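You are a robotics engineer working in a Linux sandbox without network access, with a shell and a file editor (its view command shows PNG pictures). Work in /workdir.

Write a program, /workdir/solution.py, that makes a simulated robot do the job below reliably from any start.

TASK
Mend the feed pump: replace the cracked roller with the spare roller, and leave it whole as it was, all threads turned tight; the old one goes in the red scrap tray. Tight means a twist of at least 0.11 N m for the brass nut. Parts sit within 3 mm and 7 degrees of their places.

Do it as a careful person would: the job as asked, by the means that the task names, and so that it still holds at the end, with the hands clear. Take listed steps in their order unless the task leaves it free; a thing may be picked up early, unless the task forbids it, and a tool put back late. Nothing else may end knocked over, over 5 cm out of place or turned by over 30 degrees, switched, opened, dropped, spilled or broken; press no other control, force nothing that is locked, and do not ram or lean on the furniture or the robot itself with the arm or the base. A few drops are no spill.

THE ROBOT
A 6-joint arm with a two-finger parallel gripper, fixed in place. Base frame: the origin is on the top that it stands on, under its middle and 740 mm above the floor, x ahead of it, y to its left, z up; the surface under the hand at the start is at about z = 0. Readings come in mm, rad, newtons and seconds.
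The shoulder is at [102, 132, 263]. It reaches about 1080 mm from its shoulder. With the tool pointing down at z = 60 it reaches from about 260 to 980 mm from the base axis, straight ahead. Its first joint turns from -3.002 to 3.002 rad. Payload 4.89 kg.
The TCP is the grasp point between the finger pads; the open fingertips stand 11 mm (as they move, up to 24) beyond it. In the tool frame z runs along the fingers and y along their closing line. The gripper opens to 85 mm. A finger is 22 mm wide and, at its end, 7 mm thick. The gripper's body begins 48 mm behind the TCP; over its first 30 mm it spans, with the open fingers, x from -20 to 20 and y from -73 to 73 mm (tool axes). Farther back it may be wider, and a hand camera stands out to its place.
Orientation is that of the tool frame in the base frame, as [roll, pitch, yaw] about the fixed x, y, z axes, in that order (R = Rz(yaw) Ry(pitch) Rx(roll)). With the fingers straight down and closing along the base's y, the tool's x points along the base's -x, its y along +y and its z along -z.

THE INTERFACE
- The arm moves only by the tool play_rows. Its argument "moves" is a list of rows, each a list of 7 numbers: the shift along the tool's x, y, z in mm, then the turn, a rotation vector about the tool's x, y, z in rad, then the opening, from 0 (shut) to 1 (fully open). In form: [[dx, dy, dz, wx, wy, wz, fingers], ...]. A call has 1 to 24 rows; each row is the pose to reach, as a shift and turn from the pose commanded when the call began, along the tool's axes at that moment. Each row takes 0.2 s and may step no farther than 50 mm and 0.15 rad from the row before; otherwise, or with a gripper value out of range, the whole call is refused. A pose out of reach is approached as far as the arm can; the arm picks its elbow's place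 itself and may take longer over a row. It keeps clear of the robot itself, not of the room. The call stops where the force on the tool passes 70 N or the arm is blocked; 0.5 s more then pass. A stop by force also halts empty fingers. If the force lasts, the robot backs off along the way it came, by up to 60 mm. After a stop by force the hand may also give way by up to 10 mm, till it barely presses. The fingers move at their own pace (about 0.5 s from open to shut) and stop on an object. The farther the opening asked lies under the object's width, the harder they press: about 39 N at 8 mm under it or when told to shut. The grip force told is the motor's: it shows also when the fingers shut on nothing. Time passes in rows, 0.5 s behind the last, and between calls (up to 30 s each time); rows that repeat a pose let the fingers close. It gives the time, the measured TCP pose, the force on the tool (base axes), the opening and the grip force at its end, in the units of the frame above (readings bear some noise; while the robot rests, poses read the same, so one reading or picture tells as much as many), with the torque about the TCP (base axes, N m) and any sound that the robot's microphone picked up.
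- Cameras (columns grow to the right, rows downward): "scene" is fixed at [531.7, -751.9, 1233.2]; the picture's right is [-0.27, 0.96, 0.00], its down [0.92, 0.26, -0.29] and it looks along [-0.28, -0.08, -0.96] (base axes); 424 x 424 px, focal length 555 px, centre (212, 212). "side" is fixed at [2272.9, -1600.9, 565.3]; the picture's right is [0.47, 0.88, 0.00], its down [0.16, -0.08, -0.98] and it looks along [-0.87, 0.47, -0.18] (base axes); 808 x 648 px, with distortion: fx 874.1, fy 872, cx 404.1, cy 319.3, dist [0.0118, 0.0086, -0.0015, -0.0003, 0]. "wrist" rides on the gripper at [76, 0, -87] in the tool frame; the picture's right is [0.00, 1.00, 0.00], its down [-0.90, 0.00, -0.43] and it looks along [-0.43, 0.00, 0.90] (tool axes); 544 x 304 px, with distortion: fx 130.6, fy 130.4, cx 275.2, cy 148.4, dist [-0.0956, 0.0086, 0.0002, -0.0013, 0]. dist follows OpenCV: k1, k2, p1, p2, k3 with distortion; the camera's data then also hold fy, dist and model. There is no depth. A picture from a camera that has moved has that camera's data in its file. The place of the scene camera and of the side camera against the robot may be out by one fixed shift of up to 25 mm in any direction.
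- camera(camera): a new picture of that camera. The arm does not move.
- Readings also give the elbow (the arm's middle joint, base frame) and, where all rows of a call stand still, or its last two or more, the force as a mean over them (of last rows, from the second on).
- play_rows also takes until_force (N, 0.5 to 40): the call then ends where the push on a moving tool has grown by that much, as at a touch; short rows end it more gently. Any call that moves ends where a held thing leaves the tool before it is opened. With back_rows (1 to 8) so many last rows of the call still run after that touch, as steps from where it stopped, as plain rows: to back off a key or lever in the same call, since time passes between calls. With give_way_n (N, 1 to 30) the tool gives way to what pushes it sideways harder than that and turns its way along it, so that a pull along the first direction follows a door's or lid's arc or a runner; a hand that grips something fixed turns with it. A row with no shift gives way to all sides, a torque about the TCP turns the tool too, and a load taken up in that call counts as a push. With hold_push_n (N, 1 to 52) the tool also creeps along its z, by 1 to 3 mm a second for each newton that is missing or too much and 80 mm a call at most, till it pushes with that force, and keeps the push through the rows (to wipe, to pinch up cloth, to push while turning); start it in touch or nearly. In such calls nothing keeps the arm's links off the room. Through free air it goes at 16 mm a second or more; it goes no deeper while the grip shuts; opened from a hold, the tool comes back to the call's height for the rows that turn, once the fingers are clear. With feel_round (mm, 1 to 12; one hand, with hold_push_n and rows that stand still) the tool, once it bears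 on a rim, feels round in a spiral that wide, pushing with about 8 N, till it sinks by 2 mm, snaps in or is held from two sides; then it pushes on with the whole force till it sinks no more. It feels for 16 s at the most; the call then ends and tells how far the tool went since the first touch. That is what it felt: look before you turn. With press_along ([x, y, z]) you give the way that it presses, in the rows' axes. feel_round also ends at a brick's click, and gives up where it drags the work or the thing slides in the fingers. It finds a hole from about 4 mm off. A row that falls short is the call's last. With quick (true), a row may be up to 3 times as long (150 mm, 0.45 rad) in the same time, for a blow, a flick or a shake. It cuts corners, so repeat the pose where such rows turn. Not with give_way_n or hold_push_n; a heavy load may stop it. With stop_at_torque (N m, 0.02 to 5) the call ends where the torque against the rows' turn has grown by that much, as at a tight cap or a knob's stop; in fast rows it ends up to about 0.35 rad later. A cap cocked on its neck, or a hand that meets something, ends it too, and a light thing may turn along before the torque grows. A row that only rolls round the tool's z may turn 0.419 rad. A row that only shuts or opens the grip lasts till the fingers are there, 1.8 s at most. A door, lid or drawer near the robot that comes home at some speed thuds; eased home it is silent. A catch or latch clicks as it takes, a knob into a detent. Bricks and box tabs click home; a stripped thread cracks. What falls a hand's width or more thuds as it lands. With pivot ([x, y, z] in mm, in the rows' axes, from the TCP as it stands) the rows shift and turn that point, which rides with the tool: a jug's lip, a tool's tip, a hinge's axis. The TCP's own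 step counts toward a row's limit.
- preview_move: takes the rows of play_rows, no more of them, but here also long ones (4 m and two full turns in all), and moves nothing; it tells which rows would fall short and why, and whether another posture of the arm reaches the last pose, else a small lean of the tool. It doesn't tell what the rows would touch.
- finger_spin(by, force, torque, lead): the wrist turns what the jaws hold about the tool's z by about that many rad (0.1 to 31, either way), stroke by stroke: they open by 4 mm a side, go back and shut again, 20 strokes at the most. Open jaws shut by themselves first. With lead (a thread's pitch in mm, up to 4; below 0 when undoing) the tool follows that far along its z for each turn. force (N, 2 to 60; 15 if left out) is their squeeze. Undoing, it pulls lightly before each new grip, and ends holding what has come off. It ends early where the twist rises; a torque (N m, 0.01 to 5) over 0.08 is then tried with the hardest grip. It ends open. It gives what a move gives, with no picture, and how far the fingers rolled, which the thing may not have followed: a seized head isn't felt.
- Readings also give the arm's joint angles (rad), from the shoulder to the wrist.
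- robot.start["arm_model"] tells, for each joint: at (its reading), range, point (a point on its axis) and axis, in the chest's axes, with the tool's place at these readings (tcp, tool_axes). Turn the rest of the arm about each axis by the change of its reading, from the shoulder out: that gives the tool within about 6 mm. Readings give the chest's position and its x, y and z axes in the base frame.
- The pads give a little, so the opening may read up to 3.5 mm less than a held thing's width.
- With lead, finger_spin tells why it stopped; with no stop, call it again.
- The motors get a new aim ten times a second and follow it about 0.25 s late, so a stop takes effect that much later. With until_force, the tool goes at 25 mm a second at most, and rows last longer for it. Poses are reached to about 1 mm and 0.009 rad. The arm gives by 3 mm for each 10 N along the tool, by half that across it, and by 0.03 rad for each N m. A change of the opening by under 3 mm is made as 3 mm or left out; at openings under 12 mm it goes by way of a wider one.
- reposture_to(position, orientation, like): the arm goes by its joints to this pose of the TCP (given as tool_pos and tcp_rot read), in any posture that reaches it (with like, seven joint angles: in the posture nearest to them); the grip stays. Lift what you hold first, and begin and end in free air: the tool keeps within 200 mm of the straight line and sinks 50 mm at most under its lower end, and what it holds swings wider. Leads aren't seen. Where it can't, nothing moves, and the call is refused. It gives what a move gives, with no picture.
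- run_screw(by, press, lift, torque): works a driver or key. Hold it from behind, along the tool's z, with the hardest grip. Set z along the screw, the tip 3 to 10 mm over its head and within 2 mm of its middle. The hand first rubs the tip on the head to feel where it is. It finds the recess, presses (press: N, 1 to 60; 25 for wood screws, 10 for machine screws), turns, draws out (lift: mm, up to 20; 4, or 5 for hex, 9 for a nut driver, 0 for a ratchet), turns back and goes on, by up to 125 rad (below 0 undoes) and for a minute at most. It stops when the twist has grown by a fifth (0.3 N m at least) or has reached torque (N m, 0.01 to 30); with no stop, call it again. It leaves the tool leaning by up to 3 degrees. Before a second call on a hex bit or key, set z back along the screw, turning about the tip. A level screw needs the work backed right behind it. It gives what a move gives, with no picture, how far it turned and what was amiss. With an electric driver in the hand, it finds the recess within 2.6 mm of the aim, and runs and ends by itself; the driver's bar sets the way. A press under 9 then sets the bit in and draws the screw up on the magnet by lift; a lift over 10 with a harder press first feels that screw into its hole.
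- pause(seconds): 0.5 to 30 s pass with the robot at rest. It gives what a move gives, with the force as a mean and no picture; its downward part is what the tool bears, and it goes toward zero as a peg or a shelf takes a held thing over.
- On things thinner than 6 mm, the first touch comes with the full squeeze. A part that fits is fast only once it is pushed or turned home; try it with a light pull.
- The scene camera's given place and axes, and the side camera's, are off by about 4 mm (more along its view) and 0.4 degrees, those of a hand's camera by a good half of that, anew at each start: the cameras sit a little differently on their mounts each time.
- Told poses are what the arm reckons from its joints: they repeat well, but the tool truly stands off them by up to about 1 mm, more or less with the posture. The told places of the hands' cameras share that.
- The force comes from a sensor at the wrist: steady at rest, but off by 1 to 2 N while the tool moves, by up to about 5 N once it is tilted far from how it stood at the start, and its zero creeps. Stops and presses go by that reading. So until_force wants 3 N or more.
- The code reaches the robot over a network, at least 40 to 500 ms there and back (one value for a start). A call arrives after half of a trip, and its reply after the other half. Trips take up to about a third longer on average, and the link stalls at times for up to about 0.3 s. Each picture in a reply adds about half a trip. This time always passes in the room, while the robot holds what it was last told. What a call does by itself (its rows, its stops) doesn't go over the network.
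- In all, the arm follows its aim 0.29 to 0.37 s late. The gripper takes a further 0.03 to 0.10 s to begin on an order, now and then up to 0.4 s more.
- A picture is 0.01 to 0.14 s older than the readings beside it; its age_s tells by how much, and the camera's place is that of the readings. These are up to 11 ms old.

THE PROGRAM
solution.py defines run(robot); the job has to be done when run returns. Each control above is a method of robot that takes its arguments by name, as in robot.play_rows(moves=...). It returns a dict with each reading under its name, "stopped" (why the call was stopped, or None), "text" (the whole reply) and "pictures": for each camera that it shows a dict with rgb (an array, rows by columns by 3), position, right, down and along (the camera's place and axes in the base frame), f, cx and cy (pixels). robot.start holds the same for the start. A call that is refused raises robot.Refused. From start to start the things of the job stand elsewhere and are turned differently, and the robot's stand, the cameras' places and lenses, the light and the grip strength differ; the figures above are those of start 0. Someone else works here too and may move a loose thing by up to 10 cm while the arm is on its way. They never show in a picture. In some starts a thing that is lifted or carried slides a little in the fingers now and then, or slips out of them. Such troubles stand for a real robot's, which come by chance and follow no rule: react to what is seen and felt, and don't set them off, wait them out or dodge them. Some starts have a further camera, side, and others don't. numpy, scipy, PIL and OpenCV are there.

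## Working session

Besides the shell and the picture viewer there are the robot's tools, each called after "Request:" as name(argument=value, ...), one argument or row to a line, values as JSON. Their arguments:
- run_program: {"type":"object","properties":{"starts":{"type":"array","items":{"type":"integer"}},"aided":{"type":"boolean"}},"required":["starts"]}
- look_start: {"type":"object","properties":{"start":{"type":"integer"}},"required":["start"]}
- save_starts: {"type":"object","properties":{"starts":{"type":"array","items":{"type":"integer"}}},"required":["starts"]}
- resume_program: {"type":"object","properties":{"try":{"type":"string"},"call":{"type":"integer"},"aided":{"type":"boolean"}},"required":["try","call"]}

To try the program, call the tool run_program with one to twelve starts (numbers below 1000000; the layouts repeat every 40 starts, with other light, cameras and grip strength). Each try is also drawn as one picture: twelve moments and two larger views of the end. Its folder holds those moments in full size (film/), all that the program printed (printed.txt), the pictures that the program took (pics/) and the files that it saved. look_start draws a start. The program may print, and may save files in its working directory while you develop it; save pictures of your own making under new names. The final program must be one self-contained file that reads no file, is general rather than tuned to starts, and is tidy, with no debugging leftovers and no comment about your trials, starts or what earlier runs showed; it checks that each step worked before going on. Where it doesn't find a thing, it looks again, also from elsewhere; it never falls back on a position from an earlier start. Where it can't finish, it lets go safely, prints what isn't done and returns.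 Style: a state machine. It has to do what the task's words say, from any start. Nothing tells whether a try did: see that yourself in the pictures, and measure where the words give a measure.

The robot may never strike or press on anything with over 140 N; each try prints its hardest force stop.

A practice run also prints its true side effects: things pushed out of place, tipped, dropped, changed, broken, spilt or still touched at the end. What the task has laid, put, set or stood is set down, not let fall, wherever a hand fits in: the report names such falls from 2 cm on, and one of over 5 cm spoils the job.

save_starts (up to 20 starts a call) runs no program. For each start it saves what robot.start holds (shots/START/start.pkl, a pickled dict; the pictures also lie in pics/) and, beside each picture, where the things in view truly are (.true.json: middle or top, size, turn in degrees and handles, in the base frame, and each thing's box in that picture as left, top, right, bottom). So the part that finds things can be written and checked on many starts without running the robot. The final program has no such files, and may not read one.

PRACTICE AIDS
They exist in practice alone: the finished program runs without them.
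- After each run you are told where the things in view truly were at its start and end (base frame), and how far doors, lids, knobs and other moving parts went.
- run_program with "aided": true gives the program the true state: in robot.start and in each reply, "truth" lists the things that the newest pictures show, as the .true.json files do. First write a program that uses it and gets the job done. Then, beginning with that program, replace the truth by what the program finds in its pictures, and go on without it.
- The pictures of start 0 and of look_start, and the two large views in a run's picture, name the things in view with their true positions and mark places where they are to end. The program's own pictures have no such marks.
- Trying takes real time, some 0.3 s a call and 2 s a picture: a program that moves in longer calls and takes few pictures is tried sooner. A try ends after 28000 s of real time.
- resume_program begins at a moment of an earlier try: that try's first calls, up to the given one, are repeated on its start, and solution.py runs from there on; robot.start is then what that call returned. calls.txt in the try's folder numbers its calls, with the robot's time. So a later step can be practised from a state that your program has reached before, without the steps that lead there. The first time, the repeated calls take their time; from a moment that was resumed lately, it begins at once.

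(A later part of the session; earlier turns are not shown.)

Request:
run_program(
  starts=[1025,1027,1029,1031,1032,1034,1036,1037,1039,1001,1003,1005],
)

```text
start 1025: the program ran to its end; ended at 592 s after 281 calls; force stops 0; side effects: none; picture: runs/019_start1025/film.png
truly, at the start (base frame, mm): spare roller middle [66.0, -804.0, 10.0], turned 179.0 degrees; pump roller middle [185.0, -749.0, 77.0], turned 0.0 degrees; pump roller middle [145.0, -749.0, 77.0], turned 0.0 degrees; roller retainer middle [165.0, -766.0, 95.0], turned 0.0 degrees; brass nut middle [165.0, -760.0, 110.0], turned 0.0 degrees; pump cover middle [165.0, -760.0, 98.0], turned 0.0 degrees; cracked roller middle [165.0, -783.0, 77.0], turned 0.0 degrees; red scrap tray inside top [435.0, -765.0, 4.0], turned 0.0 degrees; fermenter leaflet middle [330.0, -564.0, 133.0], turned 180.0 degrees; air sparger middle [26.0, -415.0, 71.0], turned 180.0 degrees; fermenter vessel middle [155.0, -300.0, 68.0], turned 180.0 degrees; harvest tube middle [3.0, -366.0, 63.0], turned -180.0 degrees; acidity probe middle [-21.0, -414.0, 61.0], turned 180.0 degrees; feed pump middle [165.0, -766.0, 57.0], turned 0.0 degrees; head plate middle [465.0, -345.0, 16.0], turned 180.0 degrees; stirrer shaft middle [-45.0, -366.0, 72.0], turned -180.0 degrees
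truly, at the end (base frame, mm): spare roller middle [165.0, -783.0, 77.0], turned 104.0 degrees; pump roller middle [184.0, -748.0, 77.0], turned 0.0 degrees; pump roller middle [145.0, -748.0, 77.0], turned 0.0 degrees; roller retainer middle [165.0, -766.0, 95.0], turned 0.0 degrees; brass nut middle [165.0, -760.0, 110.0], turned 85.0 degrees; pump cover middle [165.0, -760.0, 98.0], turned 1.0 degrees; cracked roller middle [424.0, -780.0, 14.0], turned 1.0 degrees; red scrap tray inside top [435.0, -765.0, 4.0], turned 0.0 degrees; feed pump middle [165.0, -766.0, 57.0], turned 0.0 degrees; fermenter leaflet middle [330.0, -564.0, 133.0], turned 180.0 degrees; scrap tray middle [435.0, -765.0, 11.0], turned 0.0 degrees; pump leaflet middle [-128.0, -564.0, 133.0], turned 1.0 degrees
The pump is mended.

start 1027: the program ran to its end; ended at 620 s after 311 calls; force stops 0; side effects: none; picture: runs/019_start1027/film.png
truly, at the start (base frame, mm): spare roller middle [57.0, -782.0, 10.0], turned -14.0 degrees; pump roller middle [185.0, -749.0, 77.0], turned 0.0 degrees; pump roller middle [145.0, -749.0, 77.0], turned 0.0 degrees; roller retainer middle [165.0, -766.0, 95.0], turned 0.0 degrees; brass nut middle [165.0, -760.0, 110.0], turned 0.0 degrees; pump cover middle [165.0, -760.0, 98.0], turned 0.0 degrees; cracked roller middle [165.0, -783.0, 77.0], turned 0.0 degrees; red scrap tray inside top [435.0, -765.0, 4.0], turned 0.0 degrees; air sparger middle [26.0, -415.0, 71.0], turned 180.0 degrees; pump leaflet middle [-131.0, -592.0, 133.0], turned -1.0 degrees; acidity probe middle [-21.0, -414.0, 61.0], turned 180.0 degrees; oxygen probe middle [-69.0, -414.0, 61.0], turned 180.0 degrees; harvest tube middle [3.0,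 -366.0, 63.0], turned -180.0 degrees; temperature probe middle [-117.0, -414.0, 61.0], turned 180.0 degrees; stirrer shaft middle [-45.0, -366.0, 72.0], turned -180.0 degrees; feed pump middle [165.0, -766.0, 57.0], turned 0.0 degrees
truly, at the end (base frame, mm): spare roller middle [165.0, -783.0, 77.0], turned -143.0 degrees; pump roller middle [185.0, -748.0, 77.0], turned 0.0 degrees; pump roller middle [145.0, -748.0, 77.0], turned 0.0 degrees; roller retainer middle [165.0, -766.0, 95.0], turned 0.0 degrees; brass nut middle [165.0, -760.0, 110.0], turned 79.0 degrees; pump cover middle [165.0, -760.0, 98.0], turned -1.0 degrees; cracked roller middle [424.0, -779.0, 14.0], turned -1.0 degrees; red scrap tray inside top [435.0, -765.0, 4.0], turned 0.0 degrees; feed pump middle [165.0, -766.0, 57.0], turned 0.0 degrees; fermenter leaflet middle [330.0, -564.0, 133.0], turned 180.0 degrees; scrap tray middle [435.0, -765.0, 11.0], turned 0.0 degrees; pump leaflet middle [-131.0, -592.0, 133.0], turned -1.0 degrees
Could not fit the spare roller: the arm stopped on its way (stopped in row 9: the held thing left the tool; the commanded pose is now the measured one)
The pump is mended.

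start 1029: the program ran to its end; ended at 574 s after 276 calls; force stops 0; side effects: none; picture: runs/019_start1029/film.png
truly, at the start (base frame, mm): spare roller middle [546.0, -585.0, 10.0], turned -27.0 degrees; pump roller middle [625.0, -434.0, 77.0], turned 45.0 degrees; pump roller middle [596.0, -462.0, 77.0], turned 45.0 degrees; roller retainer middle [623.0, -460.0, 95.0], turned 45.0 degrees; brass nut middle [619.0, -456.0, 110.0], turned 45.0 degrees; pump cover middle [619.0, -456.0, 98.0], turned 45.0 degrees; cracked roller middle [635.0, -472.0, 77.0], turned 45.0 degrees; red scrap tray inside top [813.0, -269.0, 4.0], turned 45.0 degrees; fermenter leaflet middle [597.0, -201.0, 133.0], turned -135.0 degrees; air sparger middle [277.0, -311.0, 71.0], turned -135.0 degrees; harvest tube middle [225.0, -292.0, 63.0], turned -135.0 degrees; fermenter vessel middle [286.0, -138.0, 68.0], turned -135.0 degrees; acidity probe middle [242.0, -343.0, 61.0], turned -135.0 degrees; stirrer shaft middle [192.0, -326.0, 72.0], turned -135.0 degrees; oxygen probe middle [209.0, -377.0, 61.0], turned -135.0 degrees; impeller middle [238.0, -5.0, 9.0], turned -135.0 degrees
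truly, at the end (base frame, mm): spare roller middle [636.0, -473.0, 77.0], turned -29.0 degrees; pump roller middle [625.0, -434.0, 77.0], turned 45.0 degrees; pump roller middle [597.0, -462.0, 77.0], turned 45.0 degrees; roller retainer middle [624.0, -460.0, 95.0], turned 45.0 degrees; brass nut middle [619.0, -456.0, 110.0], turned -89.0 degrees; pump cover middle [619.0, -456.0, 98.0], turned 45.0 degrees; cracked roller middle [814.0, -285.0, 14.0], turned 45.0 degrees; red scrap tray inside top [813.0, -269.0, 4.0], turned 45.0 degrees; feed pump middle [623.0, -461.0, 57.0], turned 45.0 degrees; fermenter leaflet middle [597.0, -201.0, 133.0], turned -135.0 degrees; scrap tray middle [813.0, -269.0, 11.0], turned 45.0 degrees; pump leaflet middle [294.0, -563.0, 133.0], turned 44.0 degrees
The pump is mended.

start 1031: the program ran to its end; ended at 515 s after 276 calls; force stops 0; side effects: none; picture: runs/019_start1031/film.png
truly, at the start (base frame, mm): spare roller middle [565.0, -645.0, 10.0], turned -131.0 degrees; pump roller middle [589.0, -469.0, 77.0], turned 45.0 degrees; pump roller middle [561.0, -497.0, 77.0], turned 45.0 degrees; roller retainer middle [587.0, -496.0, 95.0], turned 45.0 degrees; brass nut middle [583.0, -492.0, 110.0], turned 45.0 degrees; pump cover middle [583.0, -492.0, 98.0], turned 45.0 degrees; cracked roller middle [600.0, -508.0, 77.0], turned 45.0 degrees; red scrap tray inside top [778.0, -304.0, 4.0], turned 45.0 degrees; fermenter leaflet middle [561.0, -236.0, 133.0], turned -135.0 degrees; head plate middle [502.0, 14.0, 16.0], turned -135.0 degrees; thumb nut middle [351.0, 69.0, 8.0], turned -135.0 degrees; fermenter vessel middle [251.0, -173.0, 68.0], turned -135.0 degrees; impeller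 middle [203.0, -40.0, 9.0], turned -135.0 degrees; spacer sleeve middle [152.0, -81.0, 10.0], turned -135.0 degrees; air sparger middle [241.0, -346.0, 71.0], turned -135.0 degrees
truly, at the end (base frame, mm): spare roller middle [600.0, -508.0, 77.0], turned -131.0 degrees; pump roller middle [589.0, -470.0, 77.0], turned 45.0 degrees; pump roller middle [561.0, -497.0, 77.0], turned 45.0 degrees; roller retainer middle [588.0, -496.0, 95.0], turned 45.0 degrees; brass nut middle [583.0, -492.0, 110.0], turned 125.0 degrees; pump cover middle [583.0, -492.0, 98.0], turned 45.0 degrees; cracked roller middle [779.0, -319.0, 14.0], turned 45.0 degrees; red scrap tray inside top [778.0, -304.0, 4.0], turned 45.0 degrees; feed pump middle [587.0, -496.0, 57.0], turned 45.0 degrees; fermenter leaflet middle [561.0, -236.0, 133.0], turned -135.0 degrees; scrap tray middle [778.0, -304.0, 11.0], turned 45.0 degrees; pump leaflet middle [249.0, -561.0, 133.0], turned 43.0 degrees
The pump is mended.

start 1032: the program ran to its end; ended at 542 s after 275 calls; force stops 0; side effects: none; picture: runs/019_start1032/film.png
truly, at the start (base frame, mm): spare roller middle [504.0, -609.0, 10.0], turned -168.0 degrees; pump roller middle [625.0, -434.0, 77.0], turned 45.0 degrees; pump roller middle [597.0, -462.0, 77.0], turned 45.0 degrees; roller retainer middle [623.0, -460.0, 95.0], turned 45.0 degrees; brass nut middle [619.0, -456.0, 110.0], turned 45.0 degrees; pump cover middle [619.0, -456.0, 98.0], turned 45.0 degrees; cracked roller middle [635.0, -472.0, 77.0], turned 45.0 degrees; red scrap tray inside top [813.0, -269.0, 4.0], turned 45.0 degrees; pump leaflet middle [288.0, -551.0, 133.0], turned 48.0 degrees; temperature probe middle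 [175.0, -411.0, 61.0], turned -135.0 degrees; oxygen probe middle [209.0, -377.0, 61.0], turned -135.0 degrees; acidity probe middle [243.0, -343.0, 61.0], turned -135.0 degrees; exhaust condenser middle [158.0, -360.0, 54.0], turned -135.0 degrees; air sparger middle [277.0, -311.0, 71.0], turned -135.0 degrees; stirrer shaft middle [192.0, -326.0, 72.0], turned -135.0 degrees; harvest tube middle [226.0, -292.0, 63.0], turned -135.0 degrees
truly, at the end (base frame, mm): spare roller middle [635.0, -472.0, 77.0], turned -152.0 degrees; pump roller middle [624.0, -434.0, 77.0], turned 46.0 degrees; pump roller middle [596.0, -462.0, 77.0], turned 45.0 degrees; roller retainer middle [623.0, -460.0, 95.0], turned 46.0 degrees; brass nut middle [618.0, -456.0, 110.0], turned 130.0 degrees; pump cover middle [618.0, -456.0, 98.0], turned 45.0 degrees; cracked roller middle [815.0, -286.0, 14.0], turned 43.0 degrees; red scrap tray inside top [813.0, -269.0, 4.0], turned 45.0 degrees; feed pump middle [623.0, -460.0, 57.0], turned 45.0 degrees; fermenter leaflet middle [597.0, -201.0, 133.0], turned -135.0 degrees; scrap tray middle [813.0, -269.0, 11.0], turned 45.0 degrees; pump leaflet middle [288.0, -551.0, 133.0], turned 48.0 degrees
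The pump is mended.

start 1034: the program ran to its end; ended at 535 s after 302 calls; force stops 0; side effects: none; picture: runs/019_start1034/film.png
truly, at the start (base frame, mm): spare roller middle [42.0, -881.0, 10.0], turned 178.0 degrees; pump roller middle [185.0, -749.0, 77.0], turned 0.0 degrees; pump roller middle [145.0, -749.0, 77.0], turned 0.0 degrees; roller retainer middle [165.0, -766.0, 95.0], turned 0.0 degrees; brass nut middle [165.0, -760.0, 110.0], turned 0.0 degrees; pump cover middle [165.0, -760.0, 98.0], turned 0.0 degrees; cracked roller middle [165.0, -783.0, 77.0], turned 0.0 degrees; red scrap tray inside top [435.0, -765.0, 4.0], turned 0.0 degrees; fermenter vessel middle [155.0, -300.0, 68.0], turned 180.0 degrees; fermenter leaflet middle [330.0, -564.0, 133.0], turned 180.0 degrees; impeller middle [215.0, -172.0, 9.0], turned 180.0 degrees; thumb nut middle [397.0, -200.0, 8.0], turned 180.0 degrees; head plate middle [465.0, -345.0, 16.0], turned 180.0 degrees; air sparger middle [26.0, -415.0, 71.0], turned 180.0 degrees; spacer sleeve middle [150.0, -165.0, 10.0], turned 180.0 degrees; harvest tube middle [3.0, -366.0, 63.0], turned -180.0 degrees
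truly, at the end (base frame, mm): spare roller middle [164.0, -783.0, 77.0], turned 179.0 degrees; pump roller middle [184.0, -748.0, 77.0], turned 0.0 degrees; pump roller middle [145.0, -749.0, 77.0], turned -1.0 degrees; roller retainer middle [164.0, -766.0, 95.0], turned 0.0 degrees; brass nut middle [165.0, -760.0, 110.0], turned 77.0 degrees; pump cover middle [165.0, -760.0, 98.0], turned -1.0 degrees; cracked roller middle [422.0, -780.0, 14.0], turned 1.0 degrees; red scrap tray inside top [435.0, -765.0, 4.0], turned 0.0 degrees; feed pump middle [165.0, -766.0, 57.0], turned 0.0 degrees; fermenter leaflet middle [330.0, -564.0, 133.0], turned 180.0 degrees; scrap tray middle [435.0, -765.0, 11.0], turned 0.0 degrees; pump leaflet middle [-129.0, -623.0, 133.0], turned -1.0 degrees
Could not unscrew the brass nut: the brass nut was lost (stopped in row 8: the held thing left the tool; the commanded pose is now the measured one)
The pump is mended.

start 1036: the program ran to its end; ended at 628 s after 284 calls; force stops 0; side effects: none; picture: runs/019_start1036/film.png
truly, at the start (base frame, mm): spare roller middle [297.0, -744.0, 10.0], turned -163.0 degrees; pump roller middle [185.0, -749.0, 77.0], turned 0.0 degrees; pump roller middle [145.0, -749.0, 77.0], turned 0.0 degrees; roller retainer middle [165.0, -766.0, 95.0], turned 0.0 degrees; brass nut middle [165.0, -760.0, 110.0], turned 0.0 degrees; pump cover middle [165.0, -760.0, 98.0], turned 0.0 degrees; cracked roller middle [165.0, -783.0, 77.0], turned 0.0 degrees; red scrap tray inside top [435.0, -765.0, 4.0], turned 0.0 degrees; pump leaflet middle [-127.0, -601.0, 133.0], turned 1.0 degrees; feed pump middle [165.0, -766.0, 57.0], turned 0.0 degrees
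truly, at the end (base frame, mm): spare roller middle [165.0, -783.0, 77.0], turned -164.0 degrees; pump roller middle [185.0, -749.0, 77.0], turned -1.0 degrees; pump roller middle [146.0, -748.0, 77.0], turned 0.0 degrees; roller retainer middle [166.0, -766.0, 95.0], turned 0.0 degrees; brass nut middle [165.0, -760.0, 110.0], turned 89.0 degrees; pump cover middle [165.0, -760.0, 98.0], turned -1.0 degrees; cracked roller middle [424.0, -782.0, 14.0], turned -2.0 degrees; red scrap tray inside top [435.0, -765.0, 4.0], turned 0.0 degrees; feed pump middle [165.0, -766.0, 57.0], turned 0.0 degrees; fermenter leaflet middle [330.0, -564.0, 133.0], turned 180.0 degrees; scrap tray middle [435.0, -765.0, 11.0], turned 0.0 degrees; pump leaflet middle [-127.0, -601.0, 133.0], turned 1.0 degrees
The pump is mended.

start 1037: the program ran to its end; ended at 565 s after 281 calls; force stops 0; side effects: none; picture: runs/019_start1037/film.png
truly, at the start (base frame, mm): spare roller middle [838.0, -2.0, 10.0], turned 33.0 degrees; pump roller middle [748.0, 185.0, 77.0], turned 90.0 degrees; pump roller middle [748.0, 145.0, 77.0], turned 90.0 degrees; roller retainer middle [766.0, 165.0, 95.0], turned 90.0 degrees; brass nut middle [760.0, 165.0, 110.0], turned 90.0 degrees; pump cover middle [760.0, 165.0, 98.0], turned 90.0 degrees; cracked roller middle [783.0, 165.0, 77.0], turned 90.0 degrees; red scrap tray inside top [765.0, 435.0, 4.0], turned 90.0 degrees; air sparger middle [415.0, 26.0, 71.0], turned -90.0 degrees; harvest tube middle [366.0, 3.0, 63.0], turned -90.0 degrees; acidity probe middle [414.0, -21.0, 61.0], turned -90.0 degrees; oxygen probe middle [414.0, -69.0, 61.0], turned -90.0 degrees; stirrer shaft middle [366.0, -45.0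, 72.0], turned -90.0 degrees; temperature probe middle [414.0, -117.0, 61.0], turned -90.0 degrees; pump leaflet middle [569.0, -116.0, 133.0], turned 93.0 degrees; exhaust condenser middle [366.0, -93.0, 54.0], turned -90.0 degrees
truly, at the end (base frame, mm): spare roller middle [783.0, 165.0, 77.0], turned 33.0 degrees; pump roller middle [749.0, 185.0, 77.0], turned 90.0 degrees; pump roller middle [749.0, 146.0, 77.0], turned 90.0 degrees; roller retainer middle [766.0, 166.0, 95.0], turned 90.0 degrees; brass nut middle [760.0, 165.0, 110.0], turned -45.0 degrees; pump cover middle [760.0, 165.0, 98.0], turned 90.0 degrees; cracked roller middle [778.0, 426.0, 14.0], turned 90.0 degrees; red scrap tray inside top [765.0, 435.0, 4.0], turned 90.0 degrees; feed pump middle [766.0, 165.0, 57.0], turned 90.0 degrees; fermenter leaflet middle [564.0, 330.0, 133.0], turned -90.0 degrees; scrap tray middle [765.0, 435.0, 11.0], turned 90.0 degrees; pump leaflet middle [569.0, -116.0, 133.0], turned 93.0 degrees
The pump is mended.

start 1039: the program ran to its end; ended at 550 s after 278 calls; force stops 0; side effects: none; picture: runs/019_start1039/film.png
truly, at the start (base frame, mm): spare roller middle [33.0, -891.0, 10.0], turned 122.0 degrees; pump roller middle [185.0, -749.0, 77.0], turned 0.0 degrees; pump roller middle [145.0, -749.0, 77.0], turned 0.0 degrees; roller retainer middle [165.0, -766.0, 95.0], turned 0.0 degrees; brass nut middle [165.0, -760.0, 110.0], turned 0.0 degrees; pump cover middle [165.0, -760.0, 98.0], turned 0.0 degrees; cracked roller middle [165.0, -783.0, 77.0], turned 0.0 degrees; red scrap tray inside top [435.0, -765.0, 4.0], turned 0.0 degrees; air sparger middle [26.0, -415.0, 71.0], turned 180.0 degrees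; fermenter leaflet middle [330.0, -564.0, 133.0], turned 180.0 degrees; harvest tube middle [3.0, -366.0, 63.0], turned -180.0 degrees; acidity probe middle [-21.0, -414.0, 61.0], turned 180.0 degrees; fermenter vessel middle [155.0, -300.0, 68.0], turned 180.0 degrees; stirrer shaft middle [-45.0, -366.0, 72.0], turned -180.0 degrees; oxygen probe middle [-69.0, -414.0, 61.0], turned 180.0 degrees; probe holder middle [-45.0, -390.0, 18.0], turned -180.0 degrees
truly, at the end (base frame, mm): spare roller middle [165.0, -783.0, 77.0], turned 122.0 degrees; pump roller middle [185.0, -749.0, 77.0], turned 0.0 degrees; pump roller middle [145.0, -748.0, 77.0], turned 0.0 degrees; roller retainer middle [165.0, -766.0, 95.0], turned -1.0 degrees; brass nut middle [165.0, -760.0, 110.0], turned 81.0 degrees; pump cover middle [165.0, -760.0, 98.0], turned -1.0 degrees; cracked roller middle [425.0, -781.0, 14.0], turned 0.0 degrees; red scrap tray inside top [435.0, -765.0, 4.0], turned 0.0 degrees; feed pump middle [165.0, -766.0, 57.0], turned 0.0 degrees; fermenter leaflet middle [330.0, -564.0, 133.0], turned 180.0 degrees; scrap tray middle [435.0, -765.0, 11.0], turned 0.0 degrees; pump leaflet middle [-116.0, -564.0, 133.0], turned -5.0 degrees
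The pump is mended.

start 1001: the program ran to its end; ended at 566 s after 274 calls; force stops 0; side effects: none; picture: runs/019_start1001/film.png
truly, at the start (base frame, mm): spare roller middle [555.0, -598.0, 10.0], turned 36.0 degrees; pump roller middle [660.0, -399.0, 77.0], turned 45.0 degrees; pump roller middle [632.0, -427.0, 77.0], turned 45.0 degrees; roller retainer middle [658.0, -425.0, 95.0], turned 45.0 degrees; brass nut middle [654.0, -421.0, 110.0], turned 45.0 degrees; pump cover middle [654.0, -421.0, 98.0], turned 45.0 degrees; cracked roller middle [670.0, -437.0, 77.0], turned 45.0 degrees; red scrap tray inside top [849.0, -233.0, 4.0], turned 45.0 degrees; pump leaflet middle [342.0, -527.0, 133.0], turned 42.0 degrees; air sparger middle [312.0, -275.0, 71.0], turned -135.0 degrees; acidity probe middle [278.0, -308.0, 61.0], turned -135.0 degrees; oxygen probe middle [244.0, -342.0, 61.0], turned -135.0 degrees; temperature probe middle [210.0, -375.0, 61.0], turned -135.0 degrees; harvest tube middle [261.0, -257.0, 63.0], turned -135.0 degrees; stirrer shaft middle [227.0, -291.0, 72.0], turned -135.0 degrees; exhaust condenser middle [193.0, -325.0, 54.0], turned -135.0 degrees
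truly, at the end (base frame, mm): spare roller middle [671.0, -437.0, 77.0], turned 21.0 degrees; pump roller middle [660.0, -399.0, 77.0], turned 45.0 degrees; pump roller middle [632.0, -426.0, 77.0], turned 45.0 degrees; roller retainer middle [659.0, -424.0, 95.0], turned 45.0 degrees; brass nut middle [654.0, -420.0, 110.0], turned 124.0 degrees; pump cover middle [654.0, -420.0, 98.0], turned 44.0 degrees; cracked roller middle [850.0, -249.0, 14.0], turned 45.0 degrees; red scrap tray inside top [849.0, -233.0, 4.0], turned 45.0 degrees; feed pump middle [658.0, -425.0, 57.0], turned 45.0 degrees; fermenter leaflet middle [632.0, -165.0, 133.0], turned -135.0 degrees; scrap tray middle [849.0, -233.0, 11.0], turned 45.0 degrees; pump leaflet middle [342.0, -527.0, 133.0], turned 42.0 degrees
The pump is mended.

start 1003: the program ran to its end; ended at 512 s after 276 calls; force stops 0; side effects: none; picture: runs/019_start1003/film.png
truly, at the start (base frame, mm): spare roller middle [805.0, -43.0, 10.0], turned 43.0 degrees; pump roller middle [749.0, 185.0, 77.0], turned 90.0 degrees; pump roller middle [749.0, 145.0, 77.0], turned 90.0 degrees; roller retainer middle [766.0, 165.0, 95.0], turned 90.0 degrees; brass nut middle [760.0, 165.0, 110.0], turned 90.0 degrees; pump cover middle [760.0, 165.0, 98.0], turned 90.0 degrees; cracked roller middle [783.0, 165.0, 77.0], turned 90.0 degrees; red scrap tray inside top [765.0, 435.0, 4.0], turned 90.0 degrees; fermenter leaflet middle [564.0, 330.0, 133.0], turned -90.0 degrees; air sparger middle [415.0, 26.0, 71.0], turned -90.0 degrees; fermenter vessel middle [300.0, 155.0, 68.0], turned -90.0 degrees; feed pump middle [766.0, 165.0, 57.0], turned 90.0 degrees; harvest tube middle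 [366.0, 3.0, 63.0], turned -90.0 degrees; head plate middle [345.0, 465.0, 16.0], turned -90.0 degrees; acidity probe middle [414.0, -21.0, 61.0], turned -90.0 degrees; scrap tray middle [765.0, 435.0, 11.0], turned 90.0 degrees
truly, at the end (base frame, mm): spare roller middle [783.0, 165.0, 77.0], turned -1.0 degrees; pump roller middle [749.0, 185.0, 77.0], turned 90.0 degrees; pump roller middle [749.0, 145.0, 77.0], turned 90.0 degrees; roller retainer middle [766.0, 165.0, 95.0], turned 90.0 degrees; brass nut middle [760.0, 165.0, 110.0], turned 174.0 degrees; pump cover middle [760.0, 165.0, 98.0], turned 90.0 degrees; cracked roller middle [779.0, 424.0, 14.0], turned 89.0 degrees; red scrap tray inside top [765.0, 435.0, 4.0], turned 90.0 degrees; feed pump middle [766.0, 165.0, 57.0], turned 90.0 degrees; fermenter leaflet middle [564.0, 330.0, 133.0], turned -90.0 degrees; scrap tray middle [765.0, 435.0, 11.0], turned 90.0 degrees; pump leaflet middle [559.0, -126.0, 133.0], turned 87.0 degrees
The pump is mended.

start 1005: the program ran to its end; ended at 495 s after 277 calls; force stops 0; side effects: none; picture: runs/019_start1005/film.png
truly, at the start (base frame, mm): spare roller middle [100.0, -885.0, 10.0], turned 31.0 degrees; pump roller middle [185.0, -749.0, 77.0], turned 0.0 degrees; pump roller middle [145.0, -749.0, 77.0], turned 0.0 degrees; roller retainer middle [165.0, -766.0, 95.0], turned 0.0 degrees; brass nut middle [165.0, -760.0, 110.0], turned 0.0 degrees; pump cover middle [165.0, -760.0, 98.0], turned 0.0 degrees; cracked roller middle [165.0, -783.0, 77.0], turned 0.0 degrees; red scrap tray inside top [435.0, -765.0, 4.0], turned 0.0 degrees; air sparger middle [26.0, -415.0, 71.0], turned 180.0 degrees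; harvest tube middle [3.0, -366.0, 63.0], turned -180.0 degrees; acidity probe middle [-21.0, -414.0, 61.0], turned 180.0 degrees; fermenter leaflet middle [330.0, -564.0, 133.0], turned 180.0 degrees; stirrer shaft middle [-45.0, -366.0, 72.0], turned -180.0 degrees; oxygen probe middle [-69.0, -414.0, 61.0], turned 180.0 degrees; fermenter vessel middle [155.0, -300.0, 68.0], turned -180.0 degrees; pump leaflet middle [-114.0, -560.0, 133.0], turned -2.0 degrees
truly, at the end (base frame, mm): spare roller middle [165.0, -783.0, 77.0], turned 30.0 degrees; pump roller middle [185.0, -749.0, 77.0], turned 0.0 degrees; pump roller middle [145.0, -749.0, 77.0], turned 0.0 degrees; roller retainer middle [165.0, -766.0, 95.0], turned 0.0 degrees; brass nut middle [165.0, -760.0, 110.0], turned 83.0 degrees; pump cover middle [165.0, -760.0, 98.0], turned 0.0 degrees; cracked roller middle [424.0, -779.0, 14.0], turned 0.0 degrees; red scrap tray inside top [435.0, -765.0, 4.0], turned 0.0 degrees; feed pump middle [165.0, -766.0, 57.0], turned 0.0 degrees; fermenter leaflet middle [330.0, -564.0, 133.0], turned 180.0 degrees; scrap tray middle [435.0, -765.0, 11.0], turned 0.0 degrees; pump leaflet middle [-114.0, -560.0, 133.0], turned -2.0 degrees
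The pump is mended.
```

```bash
cd /workdir; ls runs | tail -14; python3 dev/r.py 019 2>&1 | cut -c1-260 | head -50; for d in runs/019_*; do grep -h "^[0-9]* fing" $d/trace.txt | tail -1 | cut -c1-200; done
```

```text
018_start23
018_start24
019_start1001
019_start1003
019_start1005
019_start1025
019_start1027
019_start1029
019_start1031
019_start1032
019_start1034
019_start1036
019_start1037
019_start1039
1001 fit0.13 ins [1, 1, 1, 1] spin ['3.857', '0.017'] snap  
     The pump is mended. calls 274
1003 fit0.13 ins [1, 1, 1, 1] spin ['3.91', '0.017'] snap  
     The pump is mended. calls 276
1005 fit0.36 ins [1, 1, 1, 1] spin ['3.805', '0.017'] snap LOW 27:calibrate/cover e0.2 c1.0 
     The pump is mended. calls 277
1025 fit0.16 ins [1, 1, 1, 1] spin ['4.328', '0.017'] snap  
     The pump is mended. calls 281
1027 fit0.18 [166:the arm stopped on its way (stopped in row 9: the held th] ins [0, 1, 1, 1, 1] spin ['3.91', '0.017'] snap LOW 172:in_seat/spare e0.09 c0.51 
     The pump is mended. calls 311
1029 fit0.17 ins [1, 1, 1, 1] spin ['4.224', '0.0'] snap  
     The pump is mended. calls 276
1031 fit0.13 ins [1, 1, 1, 1] spin ['3.787', '0.017'] snap  
     The pump is mended. calls 276
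1032 fit0.18 ins [1, 1, 1, 1] spin ['3.787', '0.0'] snap LOW 160:locateU/crack e0.22 c1.0 205:in_seat/retai e0.21 c1.0 207:sight/retai e0.21 c1.0 
     The pump is mended. calls 275
1034 fit0.25 [104:the brass nut was lost (stopped in row 8: the held thing ] ins [1, 1, 1, 1] spin ['3.944', '0.017'] snap  
     The pump is mended. calls 302
1036 fit0.11 ins [1, 1, 1, 1] spin ['3.77', '0.0'] snap LOW 186:locateU/retai e0.05 c0.1 
     The pump is mended. calls 284
1037 fit0.08 ins [1, 1, 1, 1] spin ['4.206', '0.0'] snap  
     The pump is mended. calls 281
1039 fit0.11 ins [1, 1, 1, 1] spin ['3.892', '0.0'] snap LOW 162:locateU/spare e0.43 c0.43 
     The pump is mended. calls 278
245 fing0 {'by': 8, 'force': 25, 'torque': 0.18, 'lead': 1.0} t514 p[653.9, -419.6, 129.1] F[0.11, -0.02, 0.4] Tz-0.01 w32.4 J-0.091 T0.00  the twist at the wrist rose to the torque asked for
242 fing0 {'by': 8, 'force': 25, 'torque': 0.18, 'lead': 1.0} t455 p[760.0, 164.8, 127.5] F[0.01, -0.49, 0.61] Tz-0.01 w32.3 J-0.126 T0.00  the twist at the wrist rose to the torque asked for
249 fing0 {'by': 8, 'force': 25, 'torque': 0.18, 'lead': 1.0} t452 p[165.1, -759.7, 128.3] F[-0.12, -0.55, 0.34] Tz0.01 w32.4 J-0.175 T0.01  the twist at the wrist rose to the torque asked for
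252 fing0 {'by': 8, 'force': 25, 'torque': 0.18, 'lead': 1.0} t538 p[164.8, -759.4, 128.7] F[-0.2, -0.25, 0.88] Tz0.02 w32.5 J0.3 T0.00  the twist at the wrist rose to the torque asked for
279 fing0 {'by': 8, 'force': 25, 'torque': 0.18, 'lead': 1.0} t559 p[164.5, -760.4, 128.2] F[-0.17, 0.67, -0.01] Tz0.01 w32.3 J-0.099 T0.00  the twist at the wrist rose to the torque asked for
247 fing0 {'by': 8, 'force': 25, 'torque': 0.18, 'lead': 1.0} t522 p[618.8, -456.8, 129.9] F[0.06, -0.65, -0.04] Tz0.01 w32.6 J0.131 T0.01  the twist at the wrist rose to the torque asked for
246 fing0 {'by': 8, 'force': 25, 'torque': 0.18, 'lead': 1.0} t468 p[582.8, -492.1, 128.1] F[-0.05, -0.4, 0.17] Tz0.01 w32.5 J-0.22 T0.00  the twist at the wrist rose to the torque asked for
247 fing0 {'by': 8, 'force': 25, 'torque': 0.18, 'lead': 1.0} t494 p[618.3, -455.7, 127.9] F[0.09, 0.06, 0.5] Tz-0.01 w32.4 J-0.243 T0.01  the twist at the wrist rose to the torque asked for
274 fing0 {'by': 8, 'force': 25, 'torque': 0.18, 'lead': 1.0} t490 p[164.3, -759.3, 128.8] F[-0.1, 0.43, 0.9] Tz-0.02 w32.4 J-0.096 T0.00  the twist at the wrist rose to the torque asked for
256 fing0 {'by': 8, 'force': 25, 'torque': 0.18, 'lead': 1.0} t573 p[165.0, -759.2, 129.3] F[-0.26, 0.2, 0.01] Tz0.01 w32.4 J-0.264 T0.02  the twist at the wrist rose to the torque asked for
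249 fing0 {'by': 8, 'force': 25, 'torque': 0.18, 'lead': 1.0} t506 p[759.9, 165.5, 128.8] F[0.09, 0.28, 0.63] Tz0.0 w32.4 J0.065 T0.01  the twist at the wrist rose to the torque asked for
247 fing0 {'by': 8, 'force': 25, 'torque': 0.18, 'lead': 1.0} t494 p[164.1, -760.2, 127.0] F[0.08, 1.11, 0.05] Tz-0.01 w32.3 J-0.134 T0.01  the twist at the wrist rose to the torque asked for
```

View /workdir/runs/019_start1034/film.png

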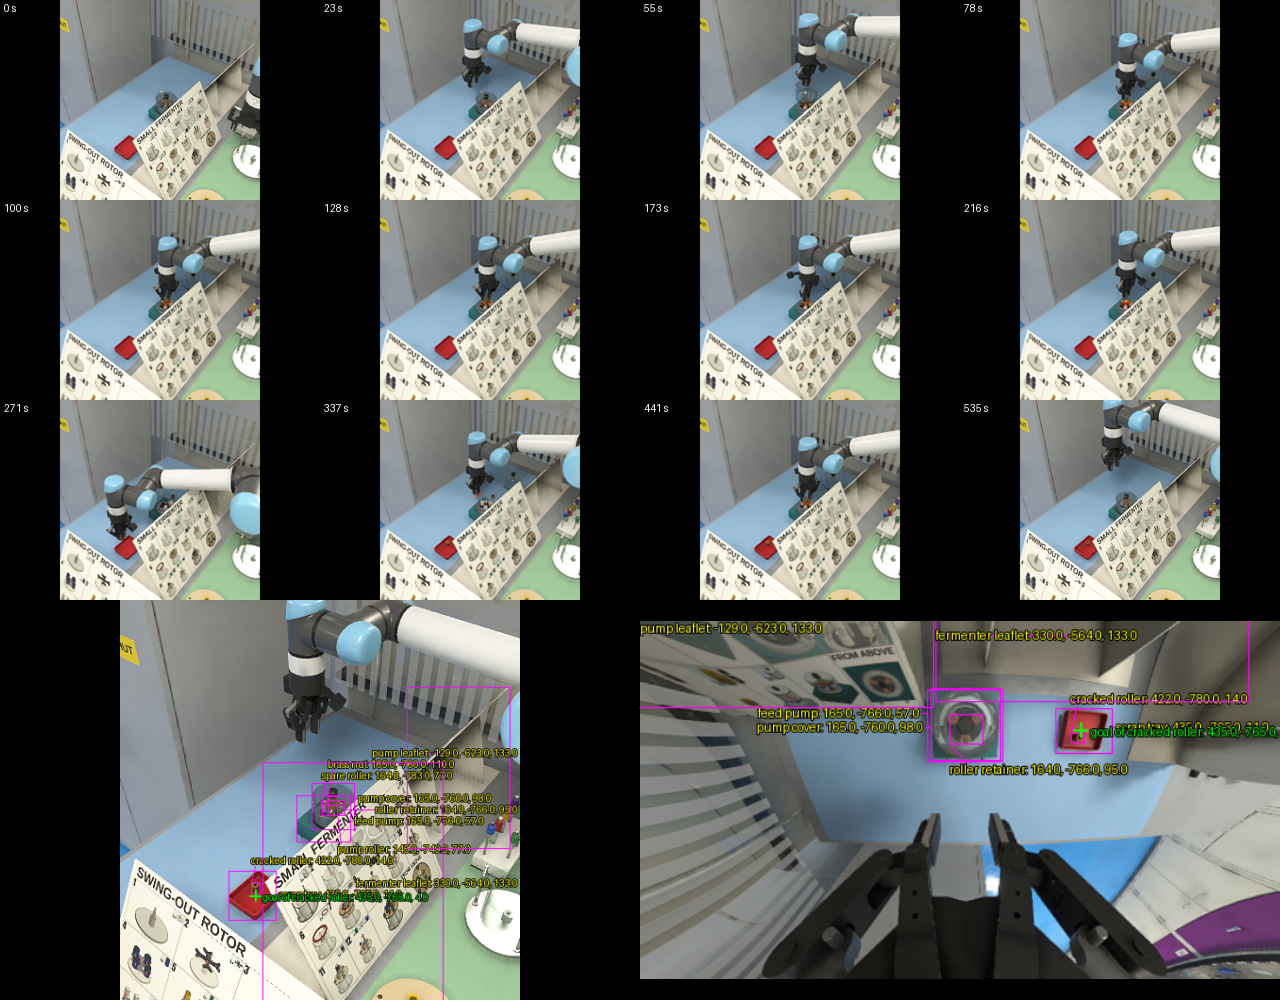

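```bash
cd /workdir; cp solution.py /tmp/solution_019.py; cat dev/bak1/p1.py dev/bak1/p2.py dev/bak1/p3.py > dev/bak1/final.py; cat /tmp/lv.py; cat dev/data.py dev/pv.py dev/d.py; grep -h DROP runs/017_*/printed.txt | awk '{print $2,$3,$5,$6,$7,$8,$9,$10,$11}' | tr '\n' ';'; nproc
```

```text
import sys,time; sys.path.insert(0,'/workdir/dev')
from data import *
exec(open('/workdir/dev/p1.py').read())
np.set_printoptions(suppress=True,precision=1,linewidth=200)
NAMES={'pump cover':COVER,'roller retainer':RETAINER,'brass nut':NUT,'cracked roller':CRACKED,'spare roller':SPARE}
def show(r,d,name,tint,m):
    part=NAMES[name]; t=d['T'][name]; v=View(d['pic'],m,tint); c=np.array(t['centre'],float); out=[]
    for lean in (0.0,*part.leans):
        best=None
        fl=0 if c[2]<58 else 54 if part is not COVER else 60
        z=fl+part.rest(lean); g=Place(level(c,z),0.,lean)
        s=match(v,part,g,12 if part is not COVER else 24 if t['tilt']!=90 else 40,np.pi if lean%np.pi else part.symmetry/2)
        mid=s.place.to_base([0,0,-35.5*(part is COVER)])
        out.append(f'{lean:.1f}: e{s.edge:.2f} c{s.colour:.2f} d{apart(mid,c):.0f}')
    print(r[-7:],d['n'],name[-6:],'t',t['tilt'],(v.eye-c).round().astype(int).tolist(),' | '.join(out))
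for s in (101,12,0,2,7,9,3,6,10,11):
    r=f'runs/017_start{s}'; D=load(r); m=mount_of(r); tint=View(D[1]['pic']).mat_tint
    k=max(i for i,d in enumerate(D) if d['tag']=='after' and (i==0 or D[i-1]['tag']!='after'))
    for d in D[k:][:3][-2:]:
        if 'pump cover' in d['T']: show(r,d,'pump cover',tint,m)
r='runs/017_start101'; D=load(r); m=mount_of(r); tint=View(D[1]['pic']).mat_tint
for d in [d for d in D if d['T'].get('pump cover',{}).get('centre',[0,0,0])[2]==43 and d['tool_pos'][2]<200][:3]: show(r,d,'pump cover',tint,m)
for s,ns,k in ((21,(142,215),'roller retainer'),(16,(330,),'roller retainer'),(22,(356,),'roller retainer'),(24,(171,),'roller retainer'),(18,(181,),'roller retainer'),(20,(140,),'roller retainer'),(23,(119,),'brass nut'),(14,(115,),'brass nut')):
    r=f'runs/018_start{s}'; D=load(r); m=mount_of(r); tint=View(D[1]['pic']).mat_tint
    for n in ns: show(r,min((d for d in D if k in d['T']),key=lambda d:abs(d['n']-n)),k,tint,m)
import json,glob,numpy as np,cv2
def load(run,tags=None):
    out=[]
    files=sorted([f[:-4] for f in glob.glob(run+'/pics/*.png') if '/000_' not in f],key=lambda f:int(f.split('/')[-1].split('_')[0]))
    for l,f in zip(open(run+'/shots.jsonl'),files):
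        d=json.loads(l)
        if tags and d['tag'] not in tags: continue
        p=json.load(open(f+'.json')); p['rgb']=cv2.imread(f+'.png')[...,::-1].copy()
        d['pic']=p; d['T']={x['name']:x for x in d['truth']}; d['run']=run; out.append(d)
    return out
RUNS=[r for r in sorted(glob.glob('/workdir/runs/010_*')) if '67' not in r]+['/workdir/runs/009_start1','/workdir/runs/009_start3']
def sheet(ims,cols,out):
    h=max(i.shape[0] for i in ims); w=max(i.shape[1] for i in ims)
    M=np.zeros((h*((len(ims)+cols-1)//cols),w*cols,3),np.uint8)
    for k,i in enumerate(ims): M[h*(k//cols):h*(k//cols)+i.shape[0],w*(k%cols):w*(k%cols)+i.shape[1]]=i
    cv2.imwrite(out,M[...,::-1])
import re
def mount_of(run):
    m=re.findall(r'# MOUNT (\[.*?\]) (\[.*?\])',open(run+'/trace.txt').read())
    return np.array(eval(m[-1][0])+list(np.radians(eval(m[-1][1])))) if m else None
import sys; sys.path.insert(0,'/workdir/dev')
from data import *
# pv.py run:call ... -> /tmp/a.png
ims=[]
for a in sys.argv[1:]:
    r,n=a.split(':'); d=min(load('/workdir/runs/'+r),key=lambda d:abs(d['n']-int(n)))
    im=cv2.resize(d['pic']['rgb'][20:240,135:415],None,fx=1.6,fy=1.6,interpolation=cv2.INTER_CUBIC); cv2.putText(im,a,(5,15),0,0.5,(255,0,0),1); ims.append(im)
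sheet(ims,4,'/tmp/a.png')
import sys,glob,re,json,numpy as np
exec(open('/tmp/final.py').read())
for r in sorted(glob.glob(f'/workdir/runs/{sys.argv[1]}_*'),key=lambda r:int(r.split('start')[1])):
    s=int(r.split('start')[1]); T={x['name']:x for x in json.load(open(f'/workdir/shots/{s%40}/pics/000_scene.true.json'))['things']}
    F=Place(level(T['pump cover']['centre']),np.radians(T['pump cover']['yaw'])); shots=[json.loads(l) for l in open(r+'/shots.jsonl')]; n=0; o=[]
    for l in open(r+'/trace.txt'):
        m=re.match(r'(\d+) ',l)
        if m: n=int(m.group(1))
        if '# DROP' in l:
            part=l.split()[2]; name={'cover':'pump cover','retainer':'roller retainer'}.get(part,part.replace('_',' '))
            t=[x for d in shots if n<d['n']<n+20 for x in d['truth'] if x['name']==name][:1]
            o.append(f"\n   {n} {part[:5]} {[int(v) for v in eval(l.split(part)[1])]} -> "+(f"{F.to_own(np.array(t[0]['centre'],float)).round().astype(int).tolist()} t{t[0].get('tilt')}" if t else '?'))
        elif ('left the tool' in l) and m: o.append(f'\n   {n} REAL SLIP')
        elif '# TROUBLE' in l and 'left the' not in l and f'[{l.strip()[10:42]}]' not in o[-3:]: o.append(f'[{l.strip()[10:42]}]')
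    print(s,open(r+'/printed.txt').read().strip().split('\n')[-1][:40],*o)
out 107 [-255.0, 59.0, 43.0] tilt 156 yaw 131;out 72 [-23.0, -1.0, 112.0] tilt 19 yaw 2;out 33 [1.0, -0.0, 99.0] tilt 0 yaw -1;out 48 [1.0, -0.0, 99.0] tilt 0 yaw -8;out 87 [-208.0, 27.0, 43.0] tilt 0 yaw -43;in 73 [-188.0, 1.0, 43.0] tilt 0 yaw -44;out 15 [2.0, -1.0, 99.0] tilt 0 yaw -47;in 51 [-319.0, -64.0, 51.0] tilt 90 yaw 73;out 72 [-26.0, -3.0, 113.0] tilt 21 yaw 1;in 30 [-119.0, 5.0, 51.0] tilt 90 yaw -97;out 37 [2.0, -4.0, 99.0] tilt 0 yaw 1;out 17 [2.0, -4.0, 99.0] tilt 0 yaw 1;out 40 [2.0, -4.0, 99.0] tilt 0 yaw 1;out 103 [-219.0, -33.0, 43.0] tilt 180 yaw -117;in 112 [-219.0, 14.0, 43.0] tilt 0 yaw 164;out 74 [-30.0, -17.0, 122.0] tilt 15 yaw 180;in 25 [-472.0, -314.0, 51.0] tilt 90 yaw -152;in 81 [-238.0, -1.0, 43.0] tilt 0 yaw -1;in 48 [-472.0, 48.0, 43.0] tilt 0 yaw -23;out 77 [-34.0, -13.0, 123.0] tilt 15 yaw 15;in 47 [-219.0, 22.0, 43.0] tilt 180 yaw -172;out 103 [-327.0, -48.0, 43.0] tilt 180 yaw -155;2
```

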